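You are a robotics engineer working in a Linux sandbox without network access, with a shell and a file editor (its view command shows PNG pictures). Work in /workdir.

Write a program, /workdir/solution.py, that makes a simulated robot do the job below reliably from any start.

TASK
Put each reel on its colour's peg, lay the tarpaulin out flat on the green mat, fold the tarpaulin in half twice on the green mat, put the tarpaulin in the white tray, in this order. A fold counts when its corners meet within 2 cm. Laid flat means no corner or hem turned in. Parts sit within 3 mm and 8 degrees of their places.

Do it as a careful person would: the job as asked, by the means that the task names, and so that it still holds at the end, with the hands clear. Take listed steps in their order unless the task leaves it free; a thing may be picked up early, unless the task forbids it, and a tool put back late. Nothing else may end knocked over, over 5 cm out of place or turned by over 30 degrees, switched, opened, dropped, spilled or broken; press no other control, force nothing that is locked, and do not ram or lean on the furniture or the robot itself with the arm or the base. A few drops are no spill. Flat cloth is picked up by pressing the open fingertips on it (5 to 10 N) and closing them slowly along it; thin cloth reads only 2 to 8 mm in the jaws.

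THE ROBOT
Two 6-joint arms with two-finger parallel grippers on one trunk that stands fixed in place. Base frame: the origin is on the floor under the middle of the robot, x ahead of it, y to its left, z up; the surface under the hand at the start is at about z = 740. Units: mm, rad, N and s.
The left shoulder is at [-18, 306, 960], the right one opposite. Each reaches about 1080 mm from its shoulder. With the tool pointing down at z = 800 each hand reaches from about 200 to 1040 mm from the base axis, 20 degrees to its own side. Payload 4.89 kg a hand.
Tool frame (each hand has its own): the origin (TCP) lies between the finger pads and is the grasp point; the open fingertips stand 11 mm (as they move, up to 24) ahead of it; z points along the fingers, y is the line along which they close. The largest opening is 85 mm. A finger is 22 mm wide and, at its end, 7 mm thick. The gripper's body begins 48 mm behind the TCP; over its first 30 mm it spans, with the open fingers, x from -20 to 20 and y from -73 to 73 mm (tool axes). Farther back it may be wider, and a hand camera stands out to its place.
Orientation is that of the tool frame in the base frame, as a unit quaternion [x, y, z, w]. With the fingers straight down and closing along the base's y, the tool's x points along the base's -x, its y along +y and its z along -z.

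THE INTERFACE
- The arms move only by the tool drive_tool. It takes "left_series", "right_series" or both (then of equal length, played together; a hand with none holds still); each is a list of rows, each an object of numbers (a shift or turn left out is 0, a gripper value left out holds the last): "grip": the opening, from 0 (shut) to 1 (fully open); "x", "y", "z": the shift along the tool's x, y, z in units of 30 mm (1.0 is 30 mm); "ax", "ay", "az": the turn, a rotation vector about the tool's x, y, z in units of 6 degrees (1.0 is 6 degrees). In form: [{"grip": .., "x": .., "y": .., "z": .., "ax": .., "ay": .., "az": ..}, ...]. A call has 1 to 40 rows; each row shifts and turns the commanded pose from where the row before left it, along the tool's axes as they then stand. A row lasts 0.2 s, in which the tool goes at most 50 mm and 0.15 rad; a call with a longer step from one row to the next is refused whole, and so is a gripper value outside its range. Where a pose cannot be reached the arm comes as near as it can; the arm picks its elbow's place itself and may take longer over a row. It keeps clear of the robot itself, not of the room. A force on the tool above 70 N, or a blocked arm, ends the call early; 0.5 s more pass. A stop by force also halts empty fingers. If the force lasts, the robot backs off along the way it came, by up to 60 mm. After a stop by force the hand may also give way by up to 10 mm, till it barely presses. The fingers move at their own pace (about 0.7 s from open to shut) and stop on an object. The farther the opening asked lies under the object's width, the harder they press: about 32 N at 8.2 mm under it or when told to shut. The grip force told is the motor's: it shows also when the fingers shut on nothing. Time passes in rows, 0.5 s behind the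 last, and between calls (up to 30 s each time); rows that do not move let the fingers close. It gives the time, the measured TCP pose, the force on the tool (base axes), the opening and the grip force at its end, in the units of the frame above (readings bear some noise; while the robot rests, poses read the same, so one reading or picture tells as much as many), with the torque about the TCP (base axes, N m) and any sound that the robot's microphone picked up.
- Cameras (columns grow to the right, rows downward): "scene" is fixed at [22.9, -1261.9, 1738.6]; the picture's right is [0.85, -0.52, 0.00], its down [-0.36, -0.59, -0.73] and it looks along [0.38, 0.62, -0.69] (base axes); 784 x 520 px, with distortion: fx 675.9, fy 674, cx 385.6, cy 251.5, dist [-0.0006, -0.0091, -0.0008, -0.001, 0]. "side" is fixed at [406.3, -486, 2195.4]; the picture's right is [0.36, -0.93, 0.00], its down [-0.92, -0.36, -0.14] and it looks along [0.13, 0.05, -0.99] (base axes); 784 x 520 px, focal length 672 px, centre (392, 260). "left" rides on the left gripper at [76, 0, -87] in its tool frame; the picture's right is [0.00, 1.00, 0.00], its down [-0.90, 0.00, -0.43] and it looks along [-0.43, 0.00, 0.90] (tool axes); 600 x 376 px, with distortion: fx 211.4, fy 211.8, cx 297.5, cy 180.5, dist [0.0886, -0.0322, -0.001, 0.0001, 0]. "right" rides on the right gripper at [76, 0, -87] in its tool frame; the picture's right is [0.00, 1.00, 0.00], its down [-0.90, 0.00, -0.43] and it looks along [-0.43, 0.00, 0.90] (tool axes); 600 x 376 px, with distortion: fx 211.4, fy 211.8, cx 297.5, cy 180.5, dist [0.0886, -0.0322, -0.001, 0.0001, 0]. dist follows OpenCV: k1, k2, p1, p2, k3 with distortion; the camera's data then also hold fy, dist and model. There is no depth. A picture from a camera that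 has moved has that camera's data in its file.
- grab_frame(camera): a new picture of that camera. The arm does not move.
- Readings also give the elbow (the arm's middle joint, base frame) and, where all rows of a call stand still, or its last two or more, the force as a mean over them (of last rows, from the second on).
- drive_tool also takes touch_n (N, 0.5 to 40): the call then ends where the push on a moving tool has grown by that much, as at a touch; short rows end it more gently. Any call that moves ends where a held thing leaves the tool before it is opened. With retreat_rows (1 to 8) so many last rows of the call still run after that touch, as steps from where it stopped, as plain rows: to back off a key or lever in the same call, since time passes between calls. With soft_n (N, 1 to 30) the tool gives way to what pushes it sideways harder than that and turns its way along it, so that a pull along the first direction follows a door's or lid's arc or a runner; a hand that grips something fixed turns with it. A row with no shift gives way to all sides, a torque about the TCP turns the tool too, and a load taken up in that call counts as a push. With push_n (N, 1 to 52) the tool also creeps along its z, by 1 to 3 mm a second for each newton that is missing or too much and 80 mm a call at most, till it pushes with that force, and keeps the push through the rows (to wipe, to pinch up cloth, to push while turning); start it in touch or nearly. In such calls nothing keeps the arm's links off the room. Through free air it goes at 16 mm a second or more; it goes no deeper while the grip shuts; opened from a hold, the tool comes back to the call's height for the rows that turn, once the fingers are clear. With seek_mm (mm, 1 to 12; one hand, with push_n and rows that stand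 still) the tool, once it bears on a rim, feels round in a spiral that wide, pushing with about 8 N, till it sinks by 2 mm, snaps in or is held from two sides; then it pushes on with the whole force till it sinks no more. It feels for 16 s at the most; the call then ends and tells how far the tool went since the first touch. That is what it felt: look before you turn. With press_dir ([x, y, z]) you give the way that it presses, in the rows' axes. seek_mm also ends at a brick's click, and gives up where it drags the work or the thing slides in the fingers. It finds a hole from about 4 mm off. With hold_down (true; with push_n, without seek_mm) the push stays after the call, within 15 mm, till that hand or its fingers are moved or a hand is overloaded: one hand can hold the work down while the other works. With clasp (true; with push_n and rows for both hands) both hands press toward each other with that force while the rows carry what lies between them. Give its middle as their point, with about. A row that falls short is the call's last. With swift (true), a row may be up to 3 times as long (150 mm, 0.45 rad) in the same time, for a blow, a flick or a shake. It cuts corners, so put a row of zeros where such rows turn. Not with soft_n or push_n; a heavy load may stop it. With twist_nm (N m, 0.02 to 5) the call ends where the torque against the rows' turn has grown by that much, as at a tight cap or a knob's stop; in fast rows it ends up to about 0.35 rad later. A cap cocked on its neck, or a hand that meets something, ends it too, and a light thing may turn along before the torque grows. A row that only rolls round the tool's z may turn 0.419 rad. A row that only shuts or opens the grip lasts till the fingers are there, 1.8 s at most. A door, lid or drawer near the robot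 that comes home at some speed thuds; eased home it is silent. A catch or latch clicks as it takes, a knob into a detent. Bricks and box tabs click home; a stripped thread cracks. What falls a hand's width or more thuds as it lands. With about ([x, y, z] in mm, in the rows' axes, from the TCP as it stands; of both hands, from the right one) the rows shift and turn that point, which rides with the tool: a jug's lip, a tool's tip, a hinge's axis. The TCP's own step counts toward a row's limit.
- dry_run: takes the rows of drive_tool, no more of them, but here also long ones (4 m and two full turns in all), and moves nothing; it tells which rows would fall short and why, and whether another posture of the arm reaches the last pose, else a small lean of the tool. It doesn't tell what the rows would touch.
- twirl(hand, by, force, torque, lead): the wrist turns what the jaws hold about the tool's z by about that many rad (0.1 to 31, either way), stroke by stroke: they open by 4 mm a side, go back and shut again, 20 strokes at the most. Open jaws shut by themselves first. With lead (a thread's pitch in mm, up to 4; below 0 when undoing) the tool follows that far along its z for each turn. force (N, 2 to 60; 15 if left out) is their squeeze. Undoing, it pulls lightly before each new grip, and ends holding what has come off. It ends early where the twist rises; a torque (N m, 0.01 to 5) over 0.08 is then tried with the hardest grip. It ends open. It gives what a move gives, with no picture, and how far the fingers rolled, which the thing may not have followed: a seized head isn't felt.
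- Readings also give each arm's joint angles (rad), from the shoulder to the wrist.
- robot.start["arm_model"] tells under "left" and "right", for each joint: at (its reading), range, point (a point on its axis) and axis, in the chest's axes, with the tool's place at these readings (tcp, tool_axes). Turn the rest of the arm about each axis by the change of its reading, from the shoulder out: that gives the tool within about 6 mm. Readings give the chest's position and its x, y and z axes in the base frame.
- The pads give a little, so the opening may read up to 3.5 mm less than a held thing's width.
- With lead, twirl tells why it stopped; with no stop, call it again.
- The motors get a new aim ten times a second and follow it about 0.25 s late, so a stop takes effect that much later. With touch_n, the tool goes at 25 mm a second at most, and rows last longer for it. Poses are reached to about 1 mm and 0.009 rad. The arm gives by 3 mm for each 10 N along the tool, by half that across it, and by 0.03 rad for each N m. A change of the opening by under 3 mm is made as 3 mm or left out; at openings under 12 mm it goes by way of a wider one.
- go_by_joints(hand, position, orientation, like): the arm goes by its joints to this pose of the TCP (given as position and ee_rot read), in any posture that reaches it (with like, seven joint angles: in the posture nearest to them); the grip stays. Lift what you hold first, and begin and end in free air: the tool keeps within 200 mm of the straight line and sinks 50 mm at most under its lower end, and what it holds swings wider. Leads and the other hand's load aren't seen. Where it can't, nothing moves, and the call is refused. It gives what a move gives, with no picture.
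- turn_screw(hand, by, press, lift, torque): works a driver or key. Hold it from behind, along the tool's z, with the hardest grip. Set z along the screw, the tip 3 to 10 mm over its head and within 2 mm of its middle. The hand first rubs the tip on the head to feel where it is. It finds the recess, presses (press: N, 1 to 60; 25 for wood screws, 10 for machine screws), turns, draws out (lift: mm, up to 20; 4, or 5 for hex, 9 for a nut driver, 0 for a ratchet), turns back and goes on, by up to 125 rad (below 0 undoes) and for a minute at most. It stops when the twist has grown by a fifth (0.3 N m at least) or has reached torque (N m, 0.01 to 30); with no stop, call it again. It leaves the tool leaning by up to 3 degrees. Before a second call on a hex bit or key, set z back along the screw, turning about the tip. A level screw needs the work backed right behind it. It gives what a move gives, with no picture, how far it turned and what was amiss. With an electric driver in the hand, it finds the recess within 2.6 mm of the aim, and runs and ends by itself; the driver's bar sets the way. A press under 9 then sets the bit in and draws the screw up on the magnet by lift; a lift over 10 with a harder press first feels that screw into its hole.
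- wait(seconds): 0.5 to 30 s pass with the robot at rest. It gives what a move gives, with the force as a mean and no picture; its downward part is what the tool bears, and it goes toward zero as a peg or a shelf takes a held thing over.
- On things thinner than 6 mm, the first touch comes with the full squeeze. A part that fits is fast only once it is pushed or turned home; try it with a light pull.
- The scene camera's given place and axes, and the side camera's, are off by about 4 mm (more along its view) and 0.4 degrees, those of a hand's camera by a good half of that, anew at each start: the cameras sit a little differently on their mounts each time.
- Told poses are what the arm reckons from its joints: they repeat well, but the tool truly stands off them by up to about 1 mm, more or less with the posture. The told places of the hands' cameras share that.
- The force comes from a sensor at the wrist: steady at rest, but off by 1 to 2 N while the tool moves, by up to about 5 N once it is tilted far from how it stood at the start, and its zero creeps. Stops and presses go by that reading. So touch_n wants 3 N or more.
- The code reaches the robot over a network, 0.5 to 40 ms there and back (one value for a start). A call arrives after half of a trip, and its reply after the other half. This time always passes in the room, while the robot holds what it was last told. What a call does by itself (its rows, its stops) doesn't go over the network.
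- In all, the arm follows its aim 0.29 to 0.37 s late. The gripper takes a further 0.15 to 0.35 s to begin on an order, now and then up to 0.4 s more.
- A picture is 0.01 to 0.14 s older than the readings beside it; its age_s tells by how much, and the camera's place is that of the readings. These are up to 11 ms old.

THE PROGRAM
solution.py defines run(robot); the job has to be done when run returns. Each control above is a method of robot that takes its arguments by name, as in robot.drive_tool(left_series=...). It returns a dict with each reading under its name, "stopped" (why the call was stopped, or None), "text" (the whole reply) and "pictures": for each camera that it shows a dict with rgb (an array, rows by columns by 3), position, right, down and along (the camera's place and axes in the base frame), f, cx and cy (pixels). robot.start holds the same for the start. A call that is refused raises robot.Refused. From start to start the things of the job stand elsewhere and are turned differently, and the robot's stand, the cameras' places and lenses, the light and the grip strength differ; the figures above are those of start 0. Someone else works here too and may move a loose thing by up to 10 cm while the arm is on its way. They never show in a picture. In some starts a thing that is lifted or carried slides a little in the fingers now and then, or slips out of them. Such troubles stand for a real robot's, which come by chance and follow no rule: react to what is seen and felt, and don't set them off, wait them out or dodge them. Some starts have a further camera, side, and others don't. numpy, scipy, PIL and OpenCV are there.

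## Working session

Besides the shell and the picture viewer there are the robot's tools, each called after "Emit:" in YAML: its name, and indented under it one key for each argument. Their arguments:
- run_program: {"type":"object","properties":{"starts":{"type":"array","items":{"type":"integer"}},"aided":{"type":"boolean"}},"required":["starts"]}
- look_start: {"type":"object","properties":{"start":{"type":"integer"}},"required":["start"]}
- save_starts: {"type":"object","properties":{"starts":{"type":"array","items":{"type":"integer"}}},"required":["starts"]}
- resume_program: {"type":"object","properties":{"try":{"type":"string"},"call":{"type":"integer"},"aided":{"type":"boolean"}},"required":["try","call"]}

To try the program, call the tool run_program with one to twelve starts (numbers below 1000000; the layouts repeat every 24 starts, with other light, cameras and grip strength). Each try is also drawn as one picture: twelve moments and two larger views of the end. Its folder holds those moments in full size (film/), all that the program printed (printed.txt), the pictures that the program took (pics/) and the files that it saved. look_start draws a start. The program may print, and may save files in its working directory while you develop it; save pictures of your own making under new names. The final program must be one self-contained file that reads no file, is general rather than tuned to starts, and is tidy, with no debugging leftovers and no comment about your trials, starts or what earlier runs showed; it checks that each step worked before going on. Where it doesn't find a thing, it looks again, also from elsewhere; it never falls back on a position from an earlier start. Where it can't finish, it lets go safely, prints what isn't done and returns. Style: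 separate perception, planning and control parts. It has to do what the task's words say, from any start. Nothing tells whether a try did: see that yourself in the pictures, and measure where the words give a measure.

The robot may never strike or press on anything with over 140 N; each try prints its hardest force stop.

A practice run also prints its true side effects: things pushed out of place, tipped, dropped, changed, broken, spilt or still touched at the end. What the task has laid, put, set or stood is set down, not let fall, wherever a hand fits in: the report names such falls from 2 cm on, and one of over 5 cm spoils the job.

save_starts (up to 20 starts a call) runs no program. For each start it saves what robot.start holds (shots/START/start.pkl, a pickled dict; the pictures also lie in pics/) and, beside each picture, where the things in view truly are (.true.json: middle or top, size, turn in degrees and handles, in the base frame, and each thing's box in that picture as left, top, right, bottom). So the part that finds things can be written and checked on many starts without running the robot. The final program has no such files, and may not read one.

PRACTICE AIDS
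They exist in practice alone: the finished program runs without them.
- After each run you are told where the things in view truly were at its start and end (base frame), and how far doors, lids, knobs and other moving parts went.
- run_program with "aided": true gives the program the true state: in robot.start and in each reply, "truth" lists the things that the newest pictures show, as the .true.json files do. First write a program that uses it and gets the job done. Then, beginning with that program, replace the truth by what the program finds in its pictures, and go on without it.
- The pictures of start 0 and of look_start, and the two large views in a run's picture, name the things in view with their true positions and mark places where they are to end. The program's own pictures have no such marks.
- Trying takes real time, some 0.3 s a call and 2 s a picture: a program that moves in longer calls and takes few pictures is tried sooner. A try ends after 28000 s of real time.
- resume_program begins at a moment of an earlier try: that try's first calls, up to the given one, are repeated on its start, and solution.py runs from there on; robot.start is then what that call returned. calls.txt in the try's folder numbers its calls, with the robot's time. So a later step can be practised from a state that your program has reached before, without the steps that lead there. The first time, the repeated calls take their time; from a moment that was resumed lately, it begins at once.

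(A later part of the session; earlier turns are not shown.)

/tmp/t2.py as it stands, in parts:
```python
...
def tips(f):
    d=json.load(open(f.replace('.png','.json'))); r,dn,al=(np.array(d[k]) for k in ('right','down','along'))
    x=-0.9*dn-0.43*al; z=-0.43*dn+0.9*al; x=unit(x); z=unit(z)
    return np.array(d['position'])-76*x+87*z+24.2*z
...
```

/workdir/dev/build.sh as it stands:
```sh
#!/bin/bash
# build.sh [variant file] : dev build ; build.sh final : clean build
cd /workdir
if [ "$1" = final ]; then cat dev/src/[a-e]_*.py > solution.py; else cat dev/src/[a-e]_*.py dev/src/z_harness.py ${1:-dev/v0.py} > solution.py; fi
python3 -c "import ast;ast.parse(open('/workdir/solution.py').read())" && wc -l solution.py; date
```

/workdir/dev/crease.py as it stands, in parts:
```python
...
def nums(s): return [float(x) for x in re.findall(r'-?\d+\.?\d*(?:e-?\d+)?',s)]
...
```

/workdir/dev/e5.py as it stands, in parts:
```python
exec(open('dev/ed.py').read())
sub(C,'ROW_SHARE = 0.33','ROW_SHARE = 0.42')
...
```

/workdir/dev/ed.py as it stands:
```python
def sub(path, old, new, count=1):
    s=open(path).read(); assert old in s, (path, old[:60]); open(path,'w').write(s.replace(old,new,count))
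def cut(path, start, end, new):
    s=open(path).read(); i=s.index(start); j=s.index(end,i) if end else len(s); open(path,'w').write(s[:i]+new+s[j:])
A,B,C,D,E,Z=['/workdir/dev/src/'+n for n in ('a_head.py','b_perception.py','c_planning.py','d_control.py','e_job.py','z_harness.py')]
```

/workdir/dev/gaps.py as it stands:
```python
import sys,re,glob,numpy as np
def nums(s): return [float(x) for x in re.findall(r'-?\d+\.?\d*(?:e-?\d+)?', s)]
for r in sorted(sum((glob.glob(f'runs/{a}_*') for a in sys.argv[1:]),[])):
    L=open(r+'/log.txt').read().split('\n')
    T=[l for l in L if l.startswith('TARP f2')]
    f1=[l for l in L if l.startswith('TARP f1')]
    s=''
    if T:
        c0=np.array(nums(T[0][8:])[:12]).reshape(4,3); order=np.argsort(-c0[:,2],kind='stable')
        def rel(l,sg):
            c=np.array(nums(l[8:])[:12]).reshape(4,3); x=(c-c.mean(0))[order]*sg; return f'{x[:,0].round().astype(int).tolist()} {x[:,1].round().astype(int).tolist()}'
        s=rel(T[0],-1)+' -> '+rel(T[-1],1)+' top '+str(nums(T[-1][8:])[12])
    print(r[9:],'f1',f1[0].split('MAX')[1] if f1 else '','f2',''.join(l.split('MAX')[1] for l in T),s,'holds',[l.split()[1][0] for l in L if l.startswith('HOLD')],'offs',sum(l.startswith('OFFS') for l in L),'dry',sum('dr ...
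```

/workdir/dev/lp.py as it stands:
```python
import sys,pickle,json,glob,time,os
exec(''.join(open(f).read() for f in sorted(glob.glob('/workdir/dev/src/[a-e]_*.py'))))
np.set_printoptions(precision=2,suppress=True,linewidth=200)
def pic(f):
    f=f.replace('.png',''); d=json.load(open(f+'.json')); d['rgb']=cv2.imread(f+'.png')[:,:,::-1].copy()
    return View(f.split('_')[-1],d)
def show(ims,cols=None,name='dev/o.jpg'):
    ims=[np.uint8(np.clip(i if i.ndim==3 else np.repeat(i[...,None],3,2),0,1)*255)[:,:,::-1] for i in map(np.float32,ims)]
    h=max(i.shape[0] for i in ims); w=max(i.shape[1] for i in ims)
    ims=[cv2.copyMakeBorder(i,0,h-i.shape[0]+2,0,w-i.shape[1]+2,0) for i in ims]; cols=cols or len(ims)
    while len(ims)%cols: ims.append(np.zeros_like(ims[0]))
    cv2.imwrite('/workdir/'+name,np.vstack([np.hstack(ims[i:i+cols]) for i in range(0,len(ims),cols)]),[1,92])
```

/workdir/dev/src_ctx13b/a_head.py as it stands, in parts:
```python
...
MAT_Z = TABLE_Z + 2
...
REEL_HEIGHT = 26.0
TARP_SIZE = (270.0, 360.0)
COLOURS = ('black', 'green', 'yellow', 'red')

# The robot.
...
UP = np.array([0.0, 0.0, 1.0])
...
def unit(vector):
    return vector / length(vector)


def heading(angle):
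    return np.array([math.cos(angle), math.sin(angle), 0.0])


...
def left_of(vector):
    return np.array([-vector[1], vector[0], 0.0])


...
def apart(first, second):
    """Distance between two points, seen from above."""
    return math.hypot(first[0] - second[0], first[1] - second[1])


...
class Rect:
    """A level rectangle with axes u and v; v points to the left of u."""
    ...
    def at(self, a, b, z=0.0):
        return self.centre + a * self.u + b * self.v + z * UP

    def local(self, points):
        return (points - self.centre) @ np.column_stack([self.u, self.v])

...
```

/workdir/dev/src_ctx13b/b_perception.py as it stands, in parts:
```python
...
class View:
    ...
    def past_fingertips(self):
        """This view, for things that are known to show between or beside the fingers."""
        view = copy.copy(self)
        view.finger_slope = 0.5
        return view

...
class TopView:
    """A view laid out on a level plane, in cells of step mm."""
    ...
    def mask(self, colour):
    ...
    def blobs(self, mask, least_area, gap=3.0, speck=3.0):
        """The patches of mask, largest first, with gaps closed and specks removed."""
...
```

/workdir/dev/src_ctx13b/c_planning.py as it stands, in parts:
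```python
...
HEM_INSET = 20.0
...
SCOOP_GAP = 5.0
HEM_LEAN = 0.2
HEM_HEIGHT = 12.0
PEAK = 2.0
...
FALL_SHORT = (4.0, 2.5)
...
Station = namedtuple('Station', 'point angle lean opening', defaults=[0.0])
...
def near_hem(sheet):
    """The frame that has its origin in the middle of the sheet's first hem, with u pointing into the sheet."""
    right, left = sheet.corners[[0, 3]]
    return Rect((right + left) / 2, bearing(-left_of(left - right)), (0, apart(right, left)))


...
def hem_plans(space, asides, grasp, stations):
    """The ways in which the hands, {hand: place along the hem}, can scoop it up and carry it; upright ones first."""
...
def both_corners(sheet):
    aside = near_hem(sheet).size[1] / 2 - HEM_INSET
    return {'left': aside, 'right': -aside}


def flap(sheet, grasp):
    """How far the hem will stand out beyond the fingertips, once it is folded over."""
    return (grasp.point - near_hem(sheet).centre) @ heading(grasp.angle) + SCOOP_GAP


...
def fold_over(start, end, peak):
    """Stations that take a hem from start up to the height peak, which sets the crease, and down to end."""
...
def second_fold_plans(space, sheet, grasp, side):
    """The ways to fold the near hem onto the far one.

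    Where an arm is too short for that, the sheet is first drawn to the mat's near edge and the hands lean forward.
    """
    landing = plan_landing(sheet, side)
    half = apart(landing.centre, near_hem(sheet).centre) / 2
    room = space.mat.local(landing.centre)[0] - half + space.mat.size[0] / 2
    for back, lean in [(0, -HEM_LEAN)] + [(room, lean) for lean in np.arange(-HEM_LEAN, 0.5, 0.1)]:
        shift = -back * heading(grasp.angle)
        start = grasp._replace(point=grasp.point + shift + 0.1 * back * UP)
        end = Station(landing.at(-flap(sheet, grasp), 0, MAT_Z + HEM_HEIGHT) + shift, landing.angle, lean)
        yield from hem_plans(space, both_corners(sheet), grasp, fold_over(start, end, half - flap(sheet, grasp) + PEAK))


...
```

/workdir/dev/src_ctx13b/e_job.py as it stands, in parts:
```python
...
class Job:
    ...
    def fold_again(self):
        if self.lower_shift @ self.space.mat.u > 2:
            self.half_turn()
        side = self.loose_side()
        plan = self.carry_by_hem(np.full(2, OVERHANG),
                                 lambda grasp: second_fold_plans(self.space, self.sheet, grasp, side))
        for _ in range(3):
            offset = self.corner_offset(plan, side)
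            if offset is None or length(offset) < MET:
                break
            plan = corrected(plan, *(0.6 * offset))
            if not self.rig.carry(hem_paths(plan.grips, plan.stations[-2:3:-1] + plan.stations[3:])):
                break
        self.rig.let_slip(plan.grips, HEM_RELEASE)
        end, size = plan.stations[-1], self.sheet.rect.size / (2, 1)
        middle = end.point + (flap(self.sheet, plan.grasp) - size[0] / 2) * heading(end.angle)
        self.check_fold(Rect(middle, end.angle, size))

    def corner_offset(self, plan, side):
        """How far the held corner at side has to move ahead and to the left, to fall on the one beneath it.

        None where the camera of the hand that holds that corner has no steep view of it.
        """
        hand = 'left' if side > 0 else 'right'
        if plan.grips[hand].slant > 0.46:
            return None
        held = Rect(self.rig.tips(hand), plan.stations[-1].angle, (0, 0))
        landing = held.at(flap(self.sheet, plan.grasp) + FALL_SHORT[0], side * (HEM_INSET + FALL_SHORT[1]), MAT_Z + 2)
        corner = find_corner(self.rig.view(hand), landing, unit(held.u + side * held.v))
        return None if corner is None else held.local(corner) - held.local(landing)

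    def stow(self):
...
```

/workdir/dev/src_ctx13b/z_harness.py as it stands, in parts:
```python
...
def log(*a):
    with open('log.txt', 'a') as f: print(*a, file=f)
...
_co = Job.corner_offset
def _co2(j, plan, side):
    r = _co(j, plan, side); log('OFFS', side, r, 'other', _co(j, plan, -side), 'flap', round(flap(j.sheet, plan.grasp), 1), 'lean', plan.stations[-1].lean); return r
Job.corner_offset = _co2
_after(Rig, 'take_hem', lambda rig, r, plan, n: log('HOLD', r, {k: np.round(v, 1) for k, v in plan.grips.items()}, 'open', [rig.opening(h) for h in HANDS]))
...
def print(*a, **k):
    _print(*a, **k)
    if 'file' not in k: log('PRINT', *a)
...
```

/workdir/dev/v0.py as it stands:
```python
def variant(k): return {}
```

```bash
cd /workdir; cat dev/src/b_perception.py; sed -n 1,60p dev/src/c_planning.py
```

```text
# ======================================================================
# Perception
# ======================================================================

Blob = namedtuple('Blob', 'centre area outline')
Tray = namedtuple('Tray', 'outline bay')
Sheet = namedtuple('Sheet', 'rect corners outline')


def greenness(rgb):
    return (rgb[..., 1] - np.maximum(rgb[..., 0], rgb[..., 2])) / rgb.max(-1)


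class View:
    """One picture with the geometry of its camera."""

    def __init__(self, camera, picture):
        self.rgb = np.asarray(picture['rgb'], np.float32) / 255
        self.position = np.array(picture['position'], float)
        self.axes = np.array([picture['right'], picture['down'], picture['along']], float)
        self.matrix = np.array([[picture['f'], 0, picture['cx']],
                                [0, picture.get('fy', picture['f']), picture['cy']],
                                [0, 0, 1]], float)
        self.distortion = np.array(picture.get('dist', np.zeros(5)), float)
        self.finger_slope = 0.12 if camera in HANDS else math.inf
        coarse = cv2.resize(self.rgb, None, fx=0.25, fy=0.25, interpolation=cv2.INTER_AREA) + 1e-3
        mat = coarse[greenness(coarse) > 0.12]
        self.mat_brightness = float(np.percentile(mat[:, 1], 65)) if len(mat) > 400 else 0.31
        self.mat_greenness = float(np.median(greenness(mat))) if len(mat) > 400 else 0.28

    def remounted(self, mount):
        """This view with its camera shifted (mm) and turned (mrad) along its own axes."""
        view = copy.copy(self)
        view.position = self.position + mount[:3] @ self.axes
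        view.axes = turn(mount[3:] / 1000) @ self.axes
        return view

    def past_fingertips(self):
        """This view, for things that are known to show between or beside the fingers."""
        view = copy.copy(self)
        view.finger_slope = 0.5
        return view

    def project(self, points):
        """Pixels of the points, and whether each is in the picture and clear of the fingers."""
        local = (points - self.position) @ self.axes.T
        depth = np.maximum(local[..., 2], 1e-3)
        x, y = np.clip(local[..., 0] / depth, -2, 2), np.clip(local[..., 1] / depth, -2, 2)
        k1, k2, p1, p2, k3 = self.distortion
        r2 = x * x + y * y
        radial = 1 + r2 * (k1 + r2 * (k2 + r2 * k3))
        bent = np.stack([x * radial + 2 * p1 * x * y + p2 * (r2 + 2 * x * x),
                         y * radial + 2 * p2 * x * y + p1 * (r2 + 2 * y * y)], -1)
        pixels = bent * self.matrix.diagonal()[:2] + self.matrix[:2, 2]
        inside = np.all((pixels > 1) & (pixels < np.array(self.rgb.shape[1::-1]) - 2), -1)
        return pixels, inside & (r2 < 2.4) & (y < self.finger_slope)

    def sample(self, points):
        """Colours at a grid of points, and whether each point is seen."""
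        pixels, seen = self.project(points)
        colours = cv2.remap(self.rgb, np.float32(pixels), None, cv2.INTER_CUBIC)
        return np.clip(colours, 1e-3, 1), seen

    def on_plane(self, pixels, z):
        flat = cv2.undistortPointsIter(np.float64(pixels).reshape(-1, 1, 2), self.matrix, self.distortion,
                                       None, None, (cv2.TERM_CRITERIA_COUNT, 20, 0)).reshape(-1, 2)
        rays = np.column_stack([flat, np.ones(len(flat))]) @ self.axes
        return self.position + rays * ((z - self.position[2]) / rays[:, 2])[:, None]


class TopView:
    """A view laid out on a level plane, in cells of step mm."""

    def __init__(self, view, area, z, step=1.0):
        a, b = (np.arange(-half, half, step) for half in area.size / 2)
        self.area, self.z, self.step, self.eye = area, z, step, view.position
        self.mat_greenness = view.mat_greenness
        self.points = area.at(a[:, None, None], b[None, :, None], z)
        colours, self.seen = view.sample(self.points)
        self.rgb = cv2.GaussianBlur(colours, (0, 0), 0.8) / view.mat_brightness

    def mask(self, colour):
        red, green, blue = np.moveaxis(self.rgb, -1, 0)
        bright = self.rgb.max(-1)
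        saturation = 1 - self.rgb.min(-1) / bright
        if colour == 'green':
            found = (greenness(self.rgb) > 0.12) & (green - red > 0.27 * bright) & (bright > 0.3)
        elif colour == 'vivid green':
            found = (greenness(self.rgb) > self.mat_greenness + 0.1) & (bright > 0.45)
        elif colour == 'blue':
            found = (blue - green > 0.11 * bright) & (blue - red > np.where(bright < 2.2, 0.2, 0.42) * bright)
        elif colour == 'red':
            found = red - np.maximum(green, blue) > 0.5 * bright
        elif colour == 'yellow':
            found = (np.minimum(red, green) - blue > 0.42 * bright) & (red > 0.85 * green)
        elif colour == 'deep black':
            found = (bright < 0.48) & ((saturation < 0.33) | (bright < 0.2))
        else:
            found = (bright < 0.68) & (saturation < 0.33)
        return found & self.seen

    def columns(self, columns):
        """The cells in which upright cylinders, each (place, radius, top), show."""
        covered = np.zeros(self.seen.shape, np.uint8)
        for place, radius, top in columns:
            for z in np.arange(TRAY_FLOOR_Z, top + 1, 2.0):
                scale = (self.eye[2] - self.z) / (self.eye[2] - z)
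                cell = (self.area.local(self.eye + scale * (place - self.eye)) + self.area.size / 2) / self.step
                cv2.circle(covered, (round(cell[1]), round(cell[0])), round(radius * scale / self.step), 1, -1)
        return covered > 0

    def blobs(self, mask, least_area, gap=3.0, speck=3.0):
        """The patches of mask, largest first, with gaps closed and specks removed."""
        mask = np.uint8(mask)
        for operation, size in ((cv2.MORPH_CLOSE, gap), (cv2.MORPH_OPEN, speck)):
            mask = cv2.morphologyEx(mask, operation, self._disc(size))
        found = []
        for contour in cv2.findContours(mask, cv2.RETR_EXTERNAL, cv2.CHAIN_APPROX_NONE)[0]:
            if cv2.contourArea(contour) * self.step ** 2 < least_area:
                continue
            inside = cv2.drawContours(np.zeros_like(mask), [contour], 0, 1, -1) > 0
            found.append(Blob(centre=self.points[inside].mean(0), area=inside.sum() * self.step ** 2,
                              outline=self.points[contour[:, 0, 1], contour[:, 0, 0]]))
        return sorted(found, key=lambda blob: -blob.area)

    def _disc(self, diameter):
        cells = 2 * int(diameter / self.step / 2) + 1
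        return cv2.getStructuringElement(cv2.MORPH_ELLIPSE, (cells, cells))


def find_mat(views):
    """The mat, with v pointing to the end at which the tarpaulin lies, and the tarpaulin's middle."""
    tops = [TopView(view, Rect((600, 0), 0.0, (1400, 2200)), MAT_Z, 3.0) for view in views]
    green = tops[0].blobs(np.any([top.mask('green') for top in tops], 0), 50000, gap=15, speck=30)
    blue = tops[0].blobs(np.any([top.mask('blue') for top in tops], 0), 15000, speck=15)
    if not green or not blue:
        return None
    seen = Rect.around(green[0].outline)
    tarp = min(blue, key=lambda blob: apart(blob.centre, seen.centre) / blob.area).centre
    seen = seen.facing(-left_of(tarp - seen.centre))
    a, b = seen.local(green[0].outline).T
    near, far = (np.median(a[side * a > seen.size[0] / 2 - 25]) for side in (-1, 1))
    end = np.median(b[b < 25 - seen.size[1] / 2])
    return Rect(seen.at((near + far) / 2, end + MAT_SIZE[1] / 2), seen.angle, MAT_SIZE), tarp


def shades(colour):
    """The masks in which a thing of this colour may stand out from the mat or from a shadow."""
    return {'green': ('vivid green', 'green'), 'black': ('black', 'deep black')}.get(colour, (colour,))


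def round_patches(view, area, colour, z, ignored=()):
    """Patches of this colour, apart from the ignored columns, that have about the size of a reel or a peg's disc."""
    top = TopView(view, area, z, 1.5)
    masks = [top.mask(shade) & ~top.columns(ignored) for shade in shades(colour)]
    patches = [patch for speck in (8, 19) for mask in masks
               for patch in top.blobs(mask, 220 if ignored else 350, gap=7, speck=speck)]
    return [patch for patch in patches if patch.area < 2400 and Rect.around(patch.outline).size.max() < 75]


def find_pegs(view, area):
    """Rough places of the pegs: round patches, one of each colour, that make an even row."""
    patches = [[patch.centre for patch in round_patches(view, area, colour, TRAY_FLOOR_Z + 4)] for colour in COLOURS]

    def unevenness(places):
        places = np.array(places)
        along = places @ np.linalg.svd(places - places.mean(0))[2][0]
        steps = np.diff(places[np.argsort(along)], axis=0)
        return np.linalg.norm(steps - steps.mean(0), axis=1).max() + abs(length(steps.mean(0)) - TRAY_SIZE[1] / 4.25)

    row = min(itertools.product(*patches), key=unevenness, default=None)
    return dict(zip(COLOURS, row)) if row and unevenness(row) < 15 else None


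def peg_columns(peg, margin):
    return [(peg, DISC_RADIUS + margin, TRAY_FLOOR_Z), (peg, PEG_RADIUS + margin, PEG_TOP_Z)]


def find_reel(view, area, colour, pegs, vain_places):
    """Rough place of the reel of this colour, if it is seen off its peg and off the places looked at in vain."""
    patches = round_patches(view, area, colour, MAT_Z + REEL_HEIGHT / 2, peg_columns(pegs[colour], 5))
    patches = [patch for patch in patches if all(apart(patch.centre, place) > 25 for place in vain_places)]
    best = max(patches, key=lambda patch: patch.area ** 1.5 / Rect.around(patch.outline).size.max() ** 2, default=None)
    return None if best is None else best.centre


def find_fallen_reel(view, guess, colour, pegs, seated):
    """The square that a reel on its side shows from above, or None; pegs may hide a part of it."""
    top = TopView(view, Rect(guess, 0.0, (110, 110)), MAT_Z + REEL_RADIUS + 4)
    hidden = top.columns(peg_columns(pegs[colour], 1.5) + [(peg, PEG_RADIUS, PEG_TOP_Z) for peg in pegs.values()]
                         + [(pegs[name], REEL_RADIUS, TRAY_FLOOR_Z + REEL_HEIGHT) for name in seated])
    cells = np.stack(np.meshgrid(*[np.arange(-28.0, 29)] * 2, [0.0], indexing='ij'), -1)[:, :, 0]
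    fits = []
    for shade, angle in itertools.product(shades(colour), np.radians(np.arange(0, 90, 3))):
        own = cv2.morphologyEx(np.uint8(top.mask(shade)), cv2.MORPH_CLOSE, np.ones((5, 5))) * 2.0 - 1
        outside = np.abs(Rect((0, 0), angle, (0, 0)).local(cells)).max(-1) - (REEL_RADIUS + REEL_HEIGHT / 2) / 2
        square = np.clip(-outside, -1, 1) * (outside < 4)
        votes = np.where(hidden, 0.0, own)
        score = (cv2.filter2D(votes, -1, np.maximum(square, 0))
                 + cv2.filter2D(np.maximum(votes, 0), -1, 2 * np.minimum(square, 0)))
        best = np.unravel_index(score.argmax(), score.shape)
        fits.append((score[best], top.points[best], angle))
    score, centre, angle = max(fits, key=lambda fit: fit[0])
    return Rect(centre, angle, (2 * REEL_RADIUS,) * 2) if score > 170 else None


def find_circle(view, guess, radius):
    """Centre and rim pixels of a level circle that lies within a few mm of guess, or None.

    More of a reel's rim has to show than of a disc's, for a reel on its side looks nearly round too.
    """
    angles = np.linspace(0, 2 * math.pi, 72, endpoint=False)
    spokes = np.array([heading(angle) for angle in angles])
    centre = guess
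    for slack in (6.0, 2.5):
        radii = np.arange(radius - slack, radius + slack, 0.1)
        points = centre + spokes[:, None] * radii[None, :, None]
        colours, seen = view.sample(points)
        edges = np.linalg.norm(gaussian_filter1d(colours, 6, axis=1, order=1, mode='nearest'), axis=-1)
        rim = points[np.arange(len(angles)), edges.argmax(1)][seen.all(1)]
        if len(rim) < 50:
            return None
        fit = least_squares(lambda c, rim=rim: np.linalg.norm(rim[:, :2] - c[:2], axis=1) - c[2],
                            [*centre[:2], radius], loss='cauchy', f_scale=0.3)
        centre = at_height(fit.x, guess[2])
    on_rim = abs(fit.fun) < 0.7
    if on_rim.sum() < (53 if radius == REEL_RADIUS else 42) or abs(fit.x[2] - radius) > 1.3:
        return None
    return centre, view.project(rim[on_rim])[0]


def find_round_top(view, guess, colour, radius, reach):
    """Like find_circle, for a round face of this colour within reach of guess."""
    patches = round_patches(view, Rect(guess, 0.0, (2 * reach + 60,) * 2), colour, guess[2])
    circles = (find_circle(view, patch.centre, radius) for patch in patches if apart(patch.centre, guess) < reach)
    return max(filter(None, circles), key=lambda circle: len(circle[1]), default=None)


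def find_near_pegs(view, pegs, seated):
    """Exact places of those of the pegs whose disc, or seated reel, shows from close by."""
    found = {}
    for colour, peg in pegs.items():
        height, radius = (REEL_HEIGHT, REEL_RADIUS) if colour in seated else (0.0, DISC_RADIUS)
        top = find_round_top(view, at_height(peg, TRAY_FLOOR_Z + height), colour, radius, 20)
        if top:
            found[colour] = at_height(top[0], TRAY_FLOOR_Z)
    return found


def find_near_reel(view, guess, colour, pegs, seated):
    """The square that a reel right under the camera covers, or None, and whether the reel stands upright."""
    top = find_round_top(view, guess, colour, REEL_RADIUS, 20)
    if not top or apart(top[0], pegs[colour]) < 12:
        square = find_fallen_reel(view, guess, colour, pegs, seated)
        top = square and find_circle(view, at_height(square.centre, guess[2] + 1), REEL_RADIUS)
        if not top:
            return square, False
    return Rect(top[0], 0.0, (2 * REEL_RADIUS,) * 2), True


def fit_mount(sightings):
    """The camera's error on its mount that makes views of the same discs agree, and the discs' places.

    Each sighting is (view, colour, rough centre, rim pixels). Returns None if they are too few or disagree.
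    """
    if len({id(sighting[0]) for sighting in sightings}) < 3:
        return None
    rough = {colour: centre[:2] for _, colour, centre, _ in sightings}
    colours = list(rough)

    def misfit(x):
        centres = dict(zip(colours, x[7:].reshape(-1, 2)))
        rims = [np.linalg.norm(view.remounted(x[:6]).on_plane(pixels, TRAY_FLOOR_Z)[:, :2] - centres[colour], axis=1)
                - x[6] for view, colour, _, pixels in sightings]
        return np.concatenate(rims + [x[:3] / 2, x[3:6] / 4])

    x = least_squares(misfit, np.concatenate([np.zeros(6), [DISC_RADIUS], *rough.values()])).x
    if np.std(misfit(x)) > 0.8:
        return None
    return x[:6], {colour: at_height(centre, TRAY_FLOOR_Z) for colour, centre in zip(colours, x[7:].reshape(-1, 2))}


def reel_is_seated(view, peg, colour):
    """Whether, seen from aslant, the reel shows beyond its disc just as far as a seated one does."""
    away = unit(at_height(peg - view.position, 0.0))
    slope = apart(peg, view.position) / (view.position[2] - TRAY_FLOOR_Z - REEL_HEIGHT)
    far_side = Rect(peg + away * (REEL_RADIUS - 4), bearing(away), (4, 12))
    on_reel, beyond = (TopView(view.past_fingertips(), far_side, TRAY_FLOOR_Z + height).mask(colour).mean()
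                       for height in (REEL_HEIGHT, REEL_HEIGHT + 14 / slope))
    return on_reel > 0.5 > beyond


def tray_beside(pegs, side):
    """The tray that extends from the row of pegs to this side."""
    places = np.array([at_height(place, 0.0) for place in pegs.values()])
    middle = places.mean(0)
    way = left_of(np.linalg.svd(places - middle)[2][0])
    way *= math.copysign(1, way @ side)
    return Tray(Rect(middle + PEGS_TO_TRAY * way, bearing(way), TRAY_SIZE),
                Rect(middle + PEGS_TO_BAY * way, bearing(way), BAY_SIZE))


def find_tray(view, pegs):
    """The tray, on that side of the row of pegs which is white; or None."""
    def whiteness(tray):
        top = TopView(view, Rect(tray.outline.at(-25, 0), tray.outline.angle, (80, 140)), TRAY_FLOOR_Z, 4.0)
        return np.median(top.rgb[top.seen].min(-1)) if top.seen.any() else 0.0

    across = left_of(pegs[COLOURS[0]] - pegs[COLOURS[1]])
    tray = max((tray_beside(pegs, side) for side in (across, -across)), key=whiteness)
    return tray if whiteness(tray) >= 1.55 else None


def find_table_edge(view, mat, side):
    """The frame on the table's front edge, level with the mat's middle and with u pointing inward; or None."""
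    top = TopView(view, Rect(mat.at(-mat.size[0] / 2 - 55, side), mat.angle, (80, 460)), TABLE_Z)
    clear = (top.seen & ~top.mask('blue') & ~top.mask('green')).all(0)
    steps = np.linalg.norm(gaussian_filter1d(top.rgb, 1.0, axis=0, order=1), axis=-1)
    points = top.points[steps.argmax(0), np.arange(len(clear))][clear]
    if len(points) < 60:
        return None
    depth, along = mat.local(points).T
    fit = least_squares(lambda line: np.append(line[0] + line[1] * (along - side) - depth, 300 * line[1]),
                        [np.median(depth), 0], loss='cauchy')
    if np.mean(abs(fit.fun) < 1.5) < 0.6:
        return None
    return Rect(mat.at(fit.x[0] - fit.x[1] * side, 0), mat.angle - fit.x[1], (0, 0))


def corner_of(outline, outward):
    """Where the two edges meet that form the outline's corner in the direction outward."""
    reach = outline @ outward
    tip = outline[reach > reach.max() - 1].mean(0)
    offsets = outline - tip
    near = abs(np.linalg.norm(offsets, axis=1) - 20) < 14
    edges = [outline[near & (side * offsets @ left_of(outward) > 0), :2] for side in (-1, 1)]
    if min(map(len, edges)) < 8:
        return tip
    normals = [np.linalg.svd(edge - edge.mean(0))[2][1] for edge in edges]
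    meeting = np.linalg.lstsq(normals, [normal @ edge.mean(0) for normal, edge in zip(normals, edges)], rcond=None)[0]
    return at_height(meeting, tip[2]) if apart(meeting, tip) < 7 else tip


def find_sheet(view, expected, z):
    """The tarpaulin near the expected rectangle, with its axes named as those of that rectangle."""
    top = TopView(view, expected.grown(170), z)
    patches = top.blobs(top.mask('blue'), 6000, gap=5, speck=0)
    if not patches:
        return None
    outline = patches[0].outline
    rect = Rect.around(outline).facing(expected.u)
    corners = np.array([corner_of(outline, heading(rect.angle + (2 * k - 3) * math.pi / 4)) for k in range(4)])
    return sheet_with(corners, outline)


def sheet_with(corners, outline):
    along_u = (corners[1] + corners[2] - corners[0] - corners[3]) / 2
    along_v = (corners[2] + corners[3] - corners[0] - corners[1]) / 2
    rect = Rect(corners.mean(0), bearing(along_u - left_of(along_v)), (length(along_u), length(along_v)))
    return Sheet(rect, corners, outline)


def straightened(sheet, lengths):
    """The sheet as it would lie if its near hem did not droop, with the right and the left side of these lengths."""
    corners = sheet.corners.copy()
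    for near, far, side in zip((0, 3), (1, 2), lengths):
        corners[near] = corners[far] + unit(corners[near] - corners[far]) * side
    return sheet_with(corners, sheet.outline)


def sheet_facing(sheet, direction):
    """The same sheet, with its axes and corners renamed so that u is nearest to direction."""
    rect = sheet.rect.facing(direction)
    quarters = round((rect.angle - sheet.rect.angle) / (math.pi / 2))
    return sheet._replace(rect=rect, corners=np.roll(sheet.corners, -quarters, axis=0))


def find_corner(view, guess, outward):
    """The corner of the tarpaulin that lies near guess beside the shut fingers, or None."""
    top = TopView(view.past_fingertips(), Rect(guess, 0.0, (130, 130)), guess[2], 0.7)
    patches = top.blobs(top.mask('blue'), 500, gap=3, speck=0)
    corner = corner_of(patches[0].outline, outward) if patches else None
    return corner if patches and apart(corner, guess) < 45 else None


# ======================================================================
# Planning
# ======================================================================

REEL_OPENING = 50.0
REEL_GRIP = 21.0
REEL_RELEASE = 38.0
REEL_CARRY_Z = PEG_TOP_Z + 10 + REEL_HEIGHT / 2
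TIPPING_LEAN = 1.13
SLIDE_OPENING = 42.0
SLIDE_INSET = 34.0
FOLD_OPENING = 42.0
FOLD_INSET = 12.0
FOLD_SKEW = 0.3
TENT_HEIGHT = 50.0
LAY_LEAN = 0.5
LAY_HEIGHT = 7.0
OVERHANG = 25.0
HEM_INSET = 20.0
SCOOP_LEAN = 0.7
SCOOP_DEPTH = 40.0
SCOOP_GAP = 5.0
HEM_LEAN = 0.2
HEM_HEIGHT = 12.0
PEAK = 2.0
# How far inside the far corner, ahead and aside, the second fold ends: the lowest corner lies hidden beneath it.
FALL_SHORT = (4.0, 2.5)
HEM_RELEASE = 20.0
BAY_RELEASE = 34.0
HITCH = 130.0
DRAG_LEAN = 0.45
# The way of a drawn corner: along the bay's u and v from its middle, and above the table.
DRAG_MARKS = ((-100, 215, 25), (-50, 135, 50), (-25, 80, 50), (5, 20, 30), (64, -62, 20))

ReelPlan = namedtuple('ReelPlan', 'hand yaw pick_axes place_axes')
RescuePlan = namedtuple('RescuePlan', 'hand pick lean opening room place yaw')
SlidePlan = namedtuple('SlidePlan', 'paths result')
PinchPlan = namedtuple('PinchPlan', 'spots axes direction track paths result')
Station = namedtuple('Station', 'point angle lean opening', defaults=[0.0])
Grip = namedtuple('Grip', 'aside slant camera_side')
HemPlan = namedtuple('HemPlan', 'grips grasp stations')


class Arm:
    """The inverse kinematics of one arm, elbow up, as spheres that cover its links."""

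    UPPER_ARM, FOREARM, WRIST_OFFSET, WRIST, TOOL = 425.0, 392.0, 134.0, 100.0, 242.0
    STRETCH = 803.0
    SHOULDER_ROOM = 166.0
    ROLL = 2.85
    RADII = np.array([64, 55, 55, 65, 65, 50, 48, 62, 60, 60, 45, 38, 38, 28])

    def __init__(self, hand, start):
        self.base = np.array(start['arm_model'][hand]['point'][0]) + start['chest position']
        self.side = 1 if hand == 'left' else -1

    def facing(self, pose):
        """The bearing of the arm's plane."""
        wrist = pose.p - self.TOOL * pose.R[:, 2] - self.base
        return bearing(wrist) + self.side * math.asin(min(1.0, self.WRIST_OFFSET / math.hypot(*wrist[:2])))
```

```bash
cd /workdir; cat > dev/stag.py <<'EOF'
exec(open('dev/crease.py').read().split("if __name__")[0])
rows=[]
for lf in sorted(glob.glob('runs/0[4-6]*_start*/log.txt')):
    L=open(lf).read().split('\n')
    f2=[l for l in L if l.startswith('TARP f2')]; sh=[l for l in L if l.startswith('SHIFT')]
    f1=[l for l in L if l.startswith('TARP f1')]
    su=[l for l in L if l.startswith('SURVEY')]
    if not(f2 and sh and su and f1): continue
    ang=math.radians(nums(su[0].split(']')[1])[0]); u=heading(ang)
    s=np.array(nums(sh[0])[:6]); lay=L[0].split()[1]
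    def cs(l): return np.array(ast.literal_eval(l.split(' ',2)[2].split(' top')[0]),float)
    c=cs(f2[0]); o=np.argsort(-c[:,2],kind='stable'); a=(c[o]-c[o][2])@u; b=(c[o]-c[o][2])@left_of(u)
    c1=cs(f1[-1]); d1=c1@u; near=np.argsort(d1)[:2]; far=np.argsort(d1)[2:]
    st=lambda ix:(lambda q:(q[0]-q[1])@u)(c1[ix][np.argsort(c1[ix][:,2])])
    cf=cs(f1[0]); 
    offs=[l for l in L if l.startswith('OFFS')]
    rows.append((int(lay),'%s %s shift %.1f'%(lay,lf[5:8],s[:3]@u),'near %.0f far %.0f'%(st(near),st(far)),'u',a.round().astype(int).tolist(),'v',b.round().astype(int).tolist(),'z',(c[o][:,2]-742).astype(int).tolist(),'gap',f2[0].split('MAX')[1],f2[-1].split('MAX')[1], 'noff' if offs and offs[-1].split()[2]=='None' else len(offs)))
for r in sorted(rows): print(*r[1:])
EOF
python3 dev/stag.py | awk '$2>="046"'
```

```text
0 046 shift -11.1 near -1 far -8 u [3, 4, 0, -9] v [11, 4, 0, 9] z [9, 2, 1, 1] gap  14.6  14.9 3
0 054 shift -11.5 near -5 far -8 u [4, 6, 0, -141] v [7, -17, 0, 107] z [9, 1, 1, -1] gap  25.4  22.8 3
0 054 shift -13.1 near -6 far 10 u [21, 11, 0, 21] v [4, -8, 0, 0] z [6, 1, 1, 1] gap  22.2  19.3 2
0 055 shift -11.0 near -6 far -8 u [4, 3, 0, -8] v [11, 6, 0, 10] z [10, 3, 2, 1] gap  15.0  15.2 3
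0 055 shift -11.2 near -6 far 9 u [4, 2, 0, -12] v [7, 4, 0, 8] z [8, 3, 1, 1] gap  17.7  17.3 1
0 055 shift -11.5 near 0 far -6 u [-5, -2, 0, -3] v [5, 2, 0, 14] z [11, 4, 1, 1] gap  14.4  15.8 1
0 055 shift -12.9 near -5 far 9 u [0, 0, 0, -7] v [14, 8, 0, 11] z [11, 4, 1, 1] gap  17.3  15.2 1
1 053 shift 12.6 near -7 far -7 u [2, 0, 0, -8] v [1, 7, 0, 3] z [7, 5, 4, 1] gap  11.8  19.2 1
2 046 shift 8.0 near -8 far -4 u [-2, -2, 0, -6] v [-1, 5, 0, 3] z [7, 5, 3, 1] gap  8.2  10.2 2
2 053 shift 8.2 near -9 far -4 u [0, 0, 0, -7] v [-5, 3, 0, 1] z [7, 5, 3, 1] gap  11.0  10.1 1
2 054 shift 7.2 near -7 far -4 u [-6, -6, 0, -6] v [0, 6, 0, 3] z [7, 5, 3, 1] gap  8.7  8.3 2
2 055 shift 11.4 near -7 far -7 u [-6, -7, 0, -7] v [-1, 7, 0, 4] z [6, 4, 3, 1] gap  9.9  12.1 2
3 053 shift 13.6 near -8 far -8 u [-2, -4, 0, -9] v [-1, 6, 0, 3] z [6, 5, 3, 1] gap  9.7  7.3 1
3 053 shift 7.6 near -7 far -7 u [-4, -4, 0, -7] v [-6, 0, 0, 4] z [6, 4, 3, 1] gap  11.6  27.0 2
3 055 shift 8.0 near -2 far -6 u [1, -2, 0, -6] v [7, 3, 0, 5] z [8, 5, 3, 1] gap  10.1  13.9 2
5 055 shift 10.2 near -7 far -7 u [-2, -3, 0, -8] v [-2, 3, 0, 5] z [7, 5, 3, 1] gap  11.0  15.9 2
5 060 shift 9.0 near -10 far -8 u [-3, -6, 0, -10] v [-3, 1, 0, 3] z [6, 4, 3, 1] gap  10.6  15.7 2
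8 053 shift 9.1 near -8 far -7 u [4, 3, 0, -8] v [-4, 3, 0, 3] z [5, 4, 3, 1] gap  14.5  25.7 1
8 054 shift 10.3 near -6 far -6 u [-3, -3, 0, -6] v [-3, 4, 0, 5] z [7, 5, 3, 1] gap  10.4  13.2 2
9 046 shift 11.7 near -7 far -6 u [-1, -2, 0, -7] v [-3, 5, 0, 5] z [6, 5, 3, 1] gap  11.2  15.9 2
9 053 shift 12.5 near -8 far -7 u [0, -3, 0, -8] v [-2, 7, 0, 4] z [6, 5, 3, 1] gap  11.2  18.1 2
9 055 shift 11.5 near -7 far -7 u [0, -2, 0, -7] v [1, 9, 0, 4] z [6, 5, 3, 1] gap  9.4  9.9 2
10 055 shift 12.2 near -8 far -10 u [0, -3, 0, -11] v [5, 11, 0, 3] z [7, 5, 3, 1] gap  12.7  16.2 noff
11 046 shift 12.6 near -6 far -7 u [-2, -3, 0, -7] v [-1, 7, 0, 6] z [6, 5, 3, 1] gap  9.9  21.4 2
11 053 shift 13.8 near -7 far -7 u [0, -2, 0, -8] v [-4, 2, 0, 3] z [7, 5, 3, 1] gap  12.2  27.8 2
11 054 shift 12.0 near -7 far -7 u [-3, -5, 0, -9] v [-1, 6, 0, 4] z [6, 5, 3, 1] gap  10.0  13.3 2
13 046 shift 11.9 near -10 far -6 u [0, 0, 0, -8] v [-2, 6, 0, 3] z [6, 4, 3, 1] gap  10.7  13.2 1
13 046 shift 12.5 near -10 far -8 u [0, -3, 0, -9] v [-3, 3, 0, 3] z [6, 4, 3, 1] gap  11.9  14.7 1
13 053 shift 12.0 near -9 far -6 u [2, 2, 0, -7] v [-2, 5, 0, 4] z [5, 4, 3, 1] gap  11.5  35.7 1
13 054 shift 11.4 near -8 far -8 u [0, -2, 0, -9] v [0, 7, 0, 3] z [6, 5, 3, 1] gap  10.7  8.2 1
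13 054 shift 13.1 near -9 far -7 u [-1, -2, 0, -8] v [2, 8, 0, 5] z [6, 5, 3, 1] gap  9.6  9.1 1
14 046 shift 12.5 near -6 far -6 u [-1, -1, 0, -7] v [-3, 5, 0, 5] z [6, 4, 3, 1] gap  11.2  11.7 2
14 053 shift 12.2 near -6 far -6 u [2, 1, 0, -7] v [-1, 7, 0, 4] z [5, 4, 4, 1] gap  11.0  12.4 1
14 054 shift 13.6 near -6 far -6 u [-2, -3, 0, -8] v [-1, 7, 0, 5] z [6, 5, 3, 1] gap  9.8  10.5 2
15 053 shift 10.0 near -6 far -7 u [3, 2, 0, -7] v [-4, 1, 0, 3] z [6, 4, 3, 1] gap  13.2  17.1 1
15 054 shift 10.6 near -5 far -6 u [-3, -4, 0, -7] v [-1, 5, 0, 3] z [6, 5, 3, 1] gap  7.9  12.0 2
15 055 shift 9.4 near -8 far -7 u [-11, -9, 0, -7] v [-1, 4, 0, 4] z [5, 5, 4, 1] gap  11.1  15.0 2
17 046 shift 10.4 near -8 far -8 u [-5, -5, 0, -8] v [-2, 3, 0, 4] z [6, 5, 4, 1] gap  9.4  16.3 2
17 053 shift 9.9 near -8 far -8 u [0, 1, 0, -9] v [-3, 1, 0, 3] z [5, 4, 3, 1] gap  11.5  16.9 3
17 054 shift 9.8 near -7 far -8 u [-3, -5, 0, -9] v [2, 4, 0, 4] z [6, 5, 3, 1] gap  10.0  15.1 3
20 046 shift 7.3 near -3 far -7 u [2, 0, 0, -7] v [8, 5, 0, 4] z [8, 5, 3, 1] gap  12.1  13.2 1
20 053 shift 8.2 near -8 far -8 u [2, -2, 0, -9] v [5, 2, 0, 4] z [7, 4, 2, 1] gap  12.6  50.4 2
20 054 shift 8.1 near -5 far -7 u [-2, -2, 0, -6] v [7, 6, 0, 4] z [8, 5, 3, 1] gap  8.8  26.0 1
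20 055 shift 8.2 near -5 far -8 u [-4, -5, 0, -8] v [8, 6, 0, 5] z [8, 5, 3, 1] gap  10.2  13.4 1
```

```bash
cd /workdir; python3 dev/gaps.py 054 055 060 | cut -c1-230; ls runs | tail -40 | tr '\n' ' '; cat runs/059_start2401/printed.txt; ls runs/059_start2401
```

```text
start254 f1  9.6 f2  10.0 9.2 10.4 15.1 [-1, 1, -4, 5] [0, -2, 2, -2] -> [-3, -3, -5, 10] [1, -2, 1, -1] top 766.0 holds ['T', 'T'] offs 3 dry 4 ['Done.']
start960 f1  15.0 f2  22.2 21.7 19.3 [-9, 7, 9, -6] [2, 3, -10, 5] -> [4, 4, -12, 6] [5, -6, -3, 4] top 765.0 holds ['T', 'T'] offs 2 dry 4 ['Done.']
start961 f1  8.8 f2  7.9 7.9 9.0 12.0 [0, 0, -4, 4] [3, -3, 2, -1] -> [0, -2, -5, 7] [4, -4, 0, 0] top 766.0 holds ['T', 'T'] offs 2 dry 4 ['Done.']
start964 f1  10.5 f2  10.0 8.8 10.5 13.3 [-1, 1, -4, 5] [3, -4, 2, -2] -> [0, -2, -6, 8] [4, -4, 1, -2] top 769.0 holds ['T', 'T'] offs 2 dry 4 ['Done.']
start970 f1  9.3 f2  9.6 8.8 9.8 9.1 [-2, -1, -3, 5] [2, -4, 4, -1] -> [1, -2, -3, 4] [2, -5, 4, 0] top 776.0 holds ['T', 'T'] offs 1 dry 4 ['Done.']
start972 f1  9.2 f2  8.8 9.5 11.7 22.9 23.2 23.4 22.8 25.8 27.7 26.0 [0, 0, -2, 4] [-3, -2, 4, 0] -> [11, 0, 2, -12] [2, 0, 8, -8] top 765.0 holds ['T', 'T', 'F', 'F'] offs 1 dry 6 ['The fingers did not hold the whole hem.', 'The 
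start975 f1  9.9 f2  8.7 8.8 8.5 8.3 [2, 2, -4, 2] [2, -4, 2, -1] -> [0, 0, -4, 4] [3, -4, 2, 0] top 768.0 holds ['T', 'T'] offs 2 dry 4 ['Done.']
start976 f1  9.2 f2  10.4 9.7 9.5 13.2 [0, 0, -3, 3] [4, -2, 2, -4] -> [0, -3, -4, 8] [6, -3, 1, -4] top 769.0 holds ['T', 'T'] offs 2 dry 4 ['Done.']
start977 f1  9.9 f2  10.7 10.7 10.5 8.2 [-3, -1, -3, 6] [2, -4, 2, 0] -> [0, -2, -2, 3] [4, -4, 2, -3] top 769.0 holds ['T', 'T'] offs 1 dry 4 ['Done.']
start978 f1  f2   holds [] offs 0 dry 0 []
start979 f1  10.8 f2  9.8 9.8 11.1 10.5 [-1, 0, -3, 5] [4, -4, 3, -2] -> [0, 0, -2, 2] [5, -4, 2, -4] top 769.0 holds ['T', 'T'] offs 2 dry 4 ['Done.']
start984 f1  13.1 f2  25.4 25.7 25.7 22.8 [-14, 2, -6, 18] [38, 56, 40, -135] -> [41, 51, 42, -135] [-2, -18, -8, 28] top 776.0 holds ['T', 'T'] offs 3 dry 4 ['Done.']
start1008 f1  15.3 f2  14.4 14.4 15.8 [2, 2, 2, -6] [-2, 2, 6, -6] -> [-3, 1, 7, -4] [-4, -4, -2, 9] top 764.0 holds ['T', 'T'] offs 1 dry 4 ['Done.']
start1010 f1  13.1 f2  9.9 10.0 9.5 12.1 [1, 2, -5, 2] [4, -4, 2, -2] -> [2, 0, -6, 5] [4, -4, 2, -3] top 774.0 holds ['T', 'T'] offs 2 dry 4 ['Done.']
start1013 f1  9.2 f2  11.0 10.4 10.0 15.9 [-1, 0, -3, 5] [4, -2, 2, -4] -> [-3, -3, -4, 11] [4, -2, 1, -3] top 766.0 holds ['T', 'T'] offs 2 dry 4 ['Done.']
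start1019 f1  11.0 f2  12.7 13.3 12.9 16.2 [-4, 0, -4, 8] [0, -6, 5, 2] -> [-4, -3, -3, 11] [0, -6, 4, 2] top 766.0 holds ['T', 'T'] offs 1 dry 4 ['Done.']
start1022 f1  10.4 f2  11.1 10.3 12.6 15.0 [4, 2, -7, 0] [3, -2, 2, -2] -> [2, 0, -9, 6] [4, -2, 0, -1] top 772.0 holds ['T', 'T'] offs 2 dry 4 ['Done.']
start1029 f1  f2   holds [] offs 0 dry 0 []
start1032 f1  13.1 f2  15.0 14.5 15.2 [-6, -2, 4, 3] [0, 3, 5, -8] -> [-1, 2, 6, -8] [0, -1, -3, 3] top 764.0 holds ['T', 'T'] offs 3 dry 4 ['Done.']
start960 f1  13.0 f2  17.7 17.7 17.3 [-6, -2, 2, 5] [2, 3, 4, -10] -> [3, 4, 5, -12] [3, 2, -4, -2] top 762.0 holds ['T', 'T'] offs 1 dry 4 ['Done.']
start972 f1  11.4 f2  10.2 10.7 12.1 13.4 [0, 1, -4, 4] [-3, -1, 5, 0] -> [-1, 1, -6, 6] [-4, -2, 6, 0] top 763.0 holds ['T', 'T'] offs 1 dry 4 ['Done.']
start978 f1  13.0 f2  9.4 10.4 9.7 9.9 [-2, 0, -2, 5] [2, -6, 4, 0] -> [-2, -2, -2, 6] [4, -6, 4, -2] top 765.0 holds ['T', 'T'] offs 2 dry 4 ['Done.']
start984 f1  14.1 f2  17.3 16.2 15.2 [-5, -1, 5, 2] [-3, 1, 7, -6] -> [-2, -1, 9, -5] [1, -3, -2, 4] top 764.0 holds ['T', 'T'] offs 1 dry 4 ['Done.']
start996 f1  10.0 f2  10.1 10.1 10.9 13.9 [-3, 0, -2, 4] [-3, 1, 4, -1] -> [-4, -2, -4, 9] [-3, 0, 4, -1] top 765.0 holds ['T', 'T'] offs 2 dry 4 ['Done.']
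start2403 f1  13.3 f2  10.6 10.6 10.8 15.7 [-2, 1, -5, 5] [3, -1, 0, -3] -> [2, 6, 0, -8] [5, -1, 0, -5] top 770.0 holds ['T', 'T'] offs 2 dry 4 ['Done.']
055_start1022 055_start1029 055_start1032 055_start960 055_start972 055_start978 055_start984 055_start996 056_start0 056_start1 056_start10 056_start13 056_start2 056_start4 056_start5 056_start8 057_start0 057_start10 057_start13 057_start4 057_start5 057_start8 058_start0 058_start13 058_start4 058_start5 058_start8 059_start2400 059_start2401 059_start2402 059_start2403 059_start2404 059_start2405 059_start2406 059_start2407 059_start2408 059_start2409 059_start2410 059_start2411 060_start2403 Done.
calls.txt
film
film.png
pics
printed.txt
solution.py
```

```bash
cd /workdir; cp -r dev/src dev/src_ctx14a; cat > /tmp/e.py <<'EOF'
exec(open('dev/ed.py').read())
sub(B,'''    return corner if patches and apart(corner, guess) < 45 else None
''','''    return corner if patches and apart(corner, guess) < 45 else None


def find_crease(view, held, side):
    """Where along u the cloth that hangs from the fingertips at held will crease, seen at this side; or None."""
    top = TopView(view.past_fingertips(), Rect(held.at(-70, 0), held.angle, (220, 140)), MAT_Z + 8, 0.7)
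    patches = top.blobs(top.mask('blue'), 500, gap=3, speck=0)
    beside = [ahead for patch in patches[:1] for ahead, aside in held.local(patch.outline) if 0 < side * aside < 15]
    return min(beside) + BULGE if beside else None
''')
sub(A,'''TARP_SIZE = (270.0, 360.0)
''','''TARP_SIZE = (270.0, 360.0)
BULGE = 5.0
''')
sub(C,'''def flap(sheet, grasp):
    """How far the hem will stand out beyond the fingertips, once it is folded over."""
    return (grasp.point - near_hem(sheet).centre) @ heading(grasp.angle) + SCOOP_GAP
''','''def flap(sheet, grasp, lean):
    """How far beyond the fingertips the folded hem will fall; fingers that lean forward cast it farther."""
    return (grasp.point - near_hem(sheet).centre) @ heading(grasp.angle) + SCOOP_GAP + 10 * (lean + HEM_LEAN)
''')
sub(C,'''        shift = -back * heading(grasp.angle)
        start = grasp._replace(point=grasp.point + shift + 0.1 * back * UP)
        end = Station(landing.at(-flap(sheet, grasp), 0, MAT_Z + HEM_HEIGHT) + shift, landing.angle, lean)
        yield from hem_plans(space, both_corners(sheet), grasp, fold_over(start, end, half - flap(sheet, grasp) + PEAK))
''','''        shift, beyond = -back * heading(grasp.angle), flap(sheet, grasp, lean)
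        start = grasp._replace(point=grasp.point + shift + 0.1 * back * UP)
        end = Station(landing.at(-beyond, 0, MAT_Z + HEM_HEIGHT) + shift, landing.angle, lean)
        yield from hem_plans(space, both_corners(sheet), grasp, fold_over(start, end, half - beyond + PEAK))
''')
sub(E,'''(flap(self.sheet, plan.grasp) - size[0] / 2)''','''(flap(self.sheet, plan.grasp, end.lean) - size[0] / 2)''')
sub(E,'''        None where the camera of the hand that holds that corner has no steep view of it.
        """
        hand = 'left' if side > 0 else 'right'
        if plan.grips[hand].slant > 0.46:
            return None
        held = Rect(self.rig.tips(hand), plan.stations[-1].angle, (0, 0))
        landing = held.at(flap(self.sheet, plan.grasp) + FALL_SHORT[0], side * (HEM_INSET + FALL_SHORT[1]), MAT_Z + 2)
        corner = find_corner(self.rig.view(hand), landing, unit(held.u + side * held.v))
        return None if corner is None else held.local(corner) - held.local(landing)
''','''        A lower half that is too long shows that the jaws hold less cloth than they were meant to.
        None where the camera of the hand that holds that corner has no steep view of it.
        """
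        hand, end = 'left' if side > 0 else 'right', plan.stations[-1]
        if plan.grips[hand].slant > 0.46:
            return None
        held, view = Rect(self.rig.tips(hand), end.angle, (0, 0)), self.rig.view(hand)
        landing = np.add((flap(self.sheet, plan.grasp, end.lean), side * HEM_INSET), np.multiply(FALL_SHORT, (1, side)))
        corner = find_corner(view, held.at(*landing, MAT_Z + 2), unit(held.u + side * held.v))
        if corner is None:
            return None
        offset, crease = held.local(corner) - landing, find_crease(view, held, side)
        if crease is not None:
            offset[0] = max(offset[0], 2 * (held.local(corner)[0] - crease) - TARP_SIZE[0])
        return offset
''')
sub(Z,'''    r = _co(j, plan, side); log('OFFS', side, r, 'other', _co(j, plan, -side), 'flap', round(flap(j.sheet, plan.grasp), 1), 'lean', plan.stations[-1].lean); return r
''','''    _CR.clear(); r = _co(j, plan, side); log('OFFS', side, r, 'other', 'x', 'flap', round(flap(j.sheet, plan.grasp, plan.stations[-1].lean), 1), 'lean', plan.stations[-1].lean)
    if len(_CR) == 2: log('CREASE', 'ahead_by_hand %.1f' % (_CR['held'][0].local(_CR['corner'])[0] - flap(j.sheet, plan.grasp, plan.stations[-1].lean) - FALL_SHORT[0]), 'by_crease %.1f' % (2 * (_CR['held'][0].local(_CR['corner'])[0] - (_CR['held'][1] or 0)) - 270))
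    return r
_CR = {}
_fc, _fk = find_corner, find_crease
def find_corner(*a):
    _CR['corner'] = _fc(*a); return _CR['corner']
def find_crease(view, held, side):
    r = _fk(view, held, side); _CR['held'] = (held, r); return r
''')
EOF
python3 /tmp/e.py; grep -n "flap(" dev/src/*.py | cut -c1-170; awk 'length>120{print FILENAME": "FNR}' dev/src/[a-e]*; dev/build.sh
```

```text
dev/src/c_planning.py:517:def flap(sheet, grasp, lean):
dev/src/c_planning.py:552:        shift, beyond = -back * heading(grasp.angle), flap(sheet, grasp, lean)
dev/src/e_job.py:409:        middle = end.point + (flap(self.sheet, plan.grasp, end.lean) - size[0] / 2) * heading(end.angle)
dev/src/e_job.py:422:        landing = np.add((flap(self.sheet, plan.grasp, end.lean), side * HEM_INSET), np.multiply(FALL_SHORT, (1, side)))
dev/src/z_harness.py:77:    _CR.clear(); r = _co(j, plan, side); log('OFFS', side, r, 'other', 'x', 'flap', round(flap(j.sheet, plan.grasp, plan.stations[-1].lean), 1), '
dev/src/z_harness.py:78:    if len(_CR) == 2: log('CREASE', 'ahead_by_hand %.1f' % (_CR['held'][0].local(_CR['corner'])[0] - flap(j.sheet, plan.grasp, plan.stations[-1].l
2057 solution.py
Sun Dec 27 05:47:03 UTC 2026
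```

```bash
cd /workdir; cat > dev/v_flap.py <<'EOF'
def variant(k):
    if k == 0: return {}
    real = flap
    log('FAKE flap +13')
    return {'flap': lambda *a: real(*a) + 13}
EOF
dev/build.sh dev/v_flap.py
```

```text
2061 solution.py
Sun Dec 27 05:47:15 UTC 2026
```

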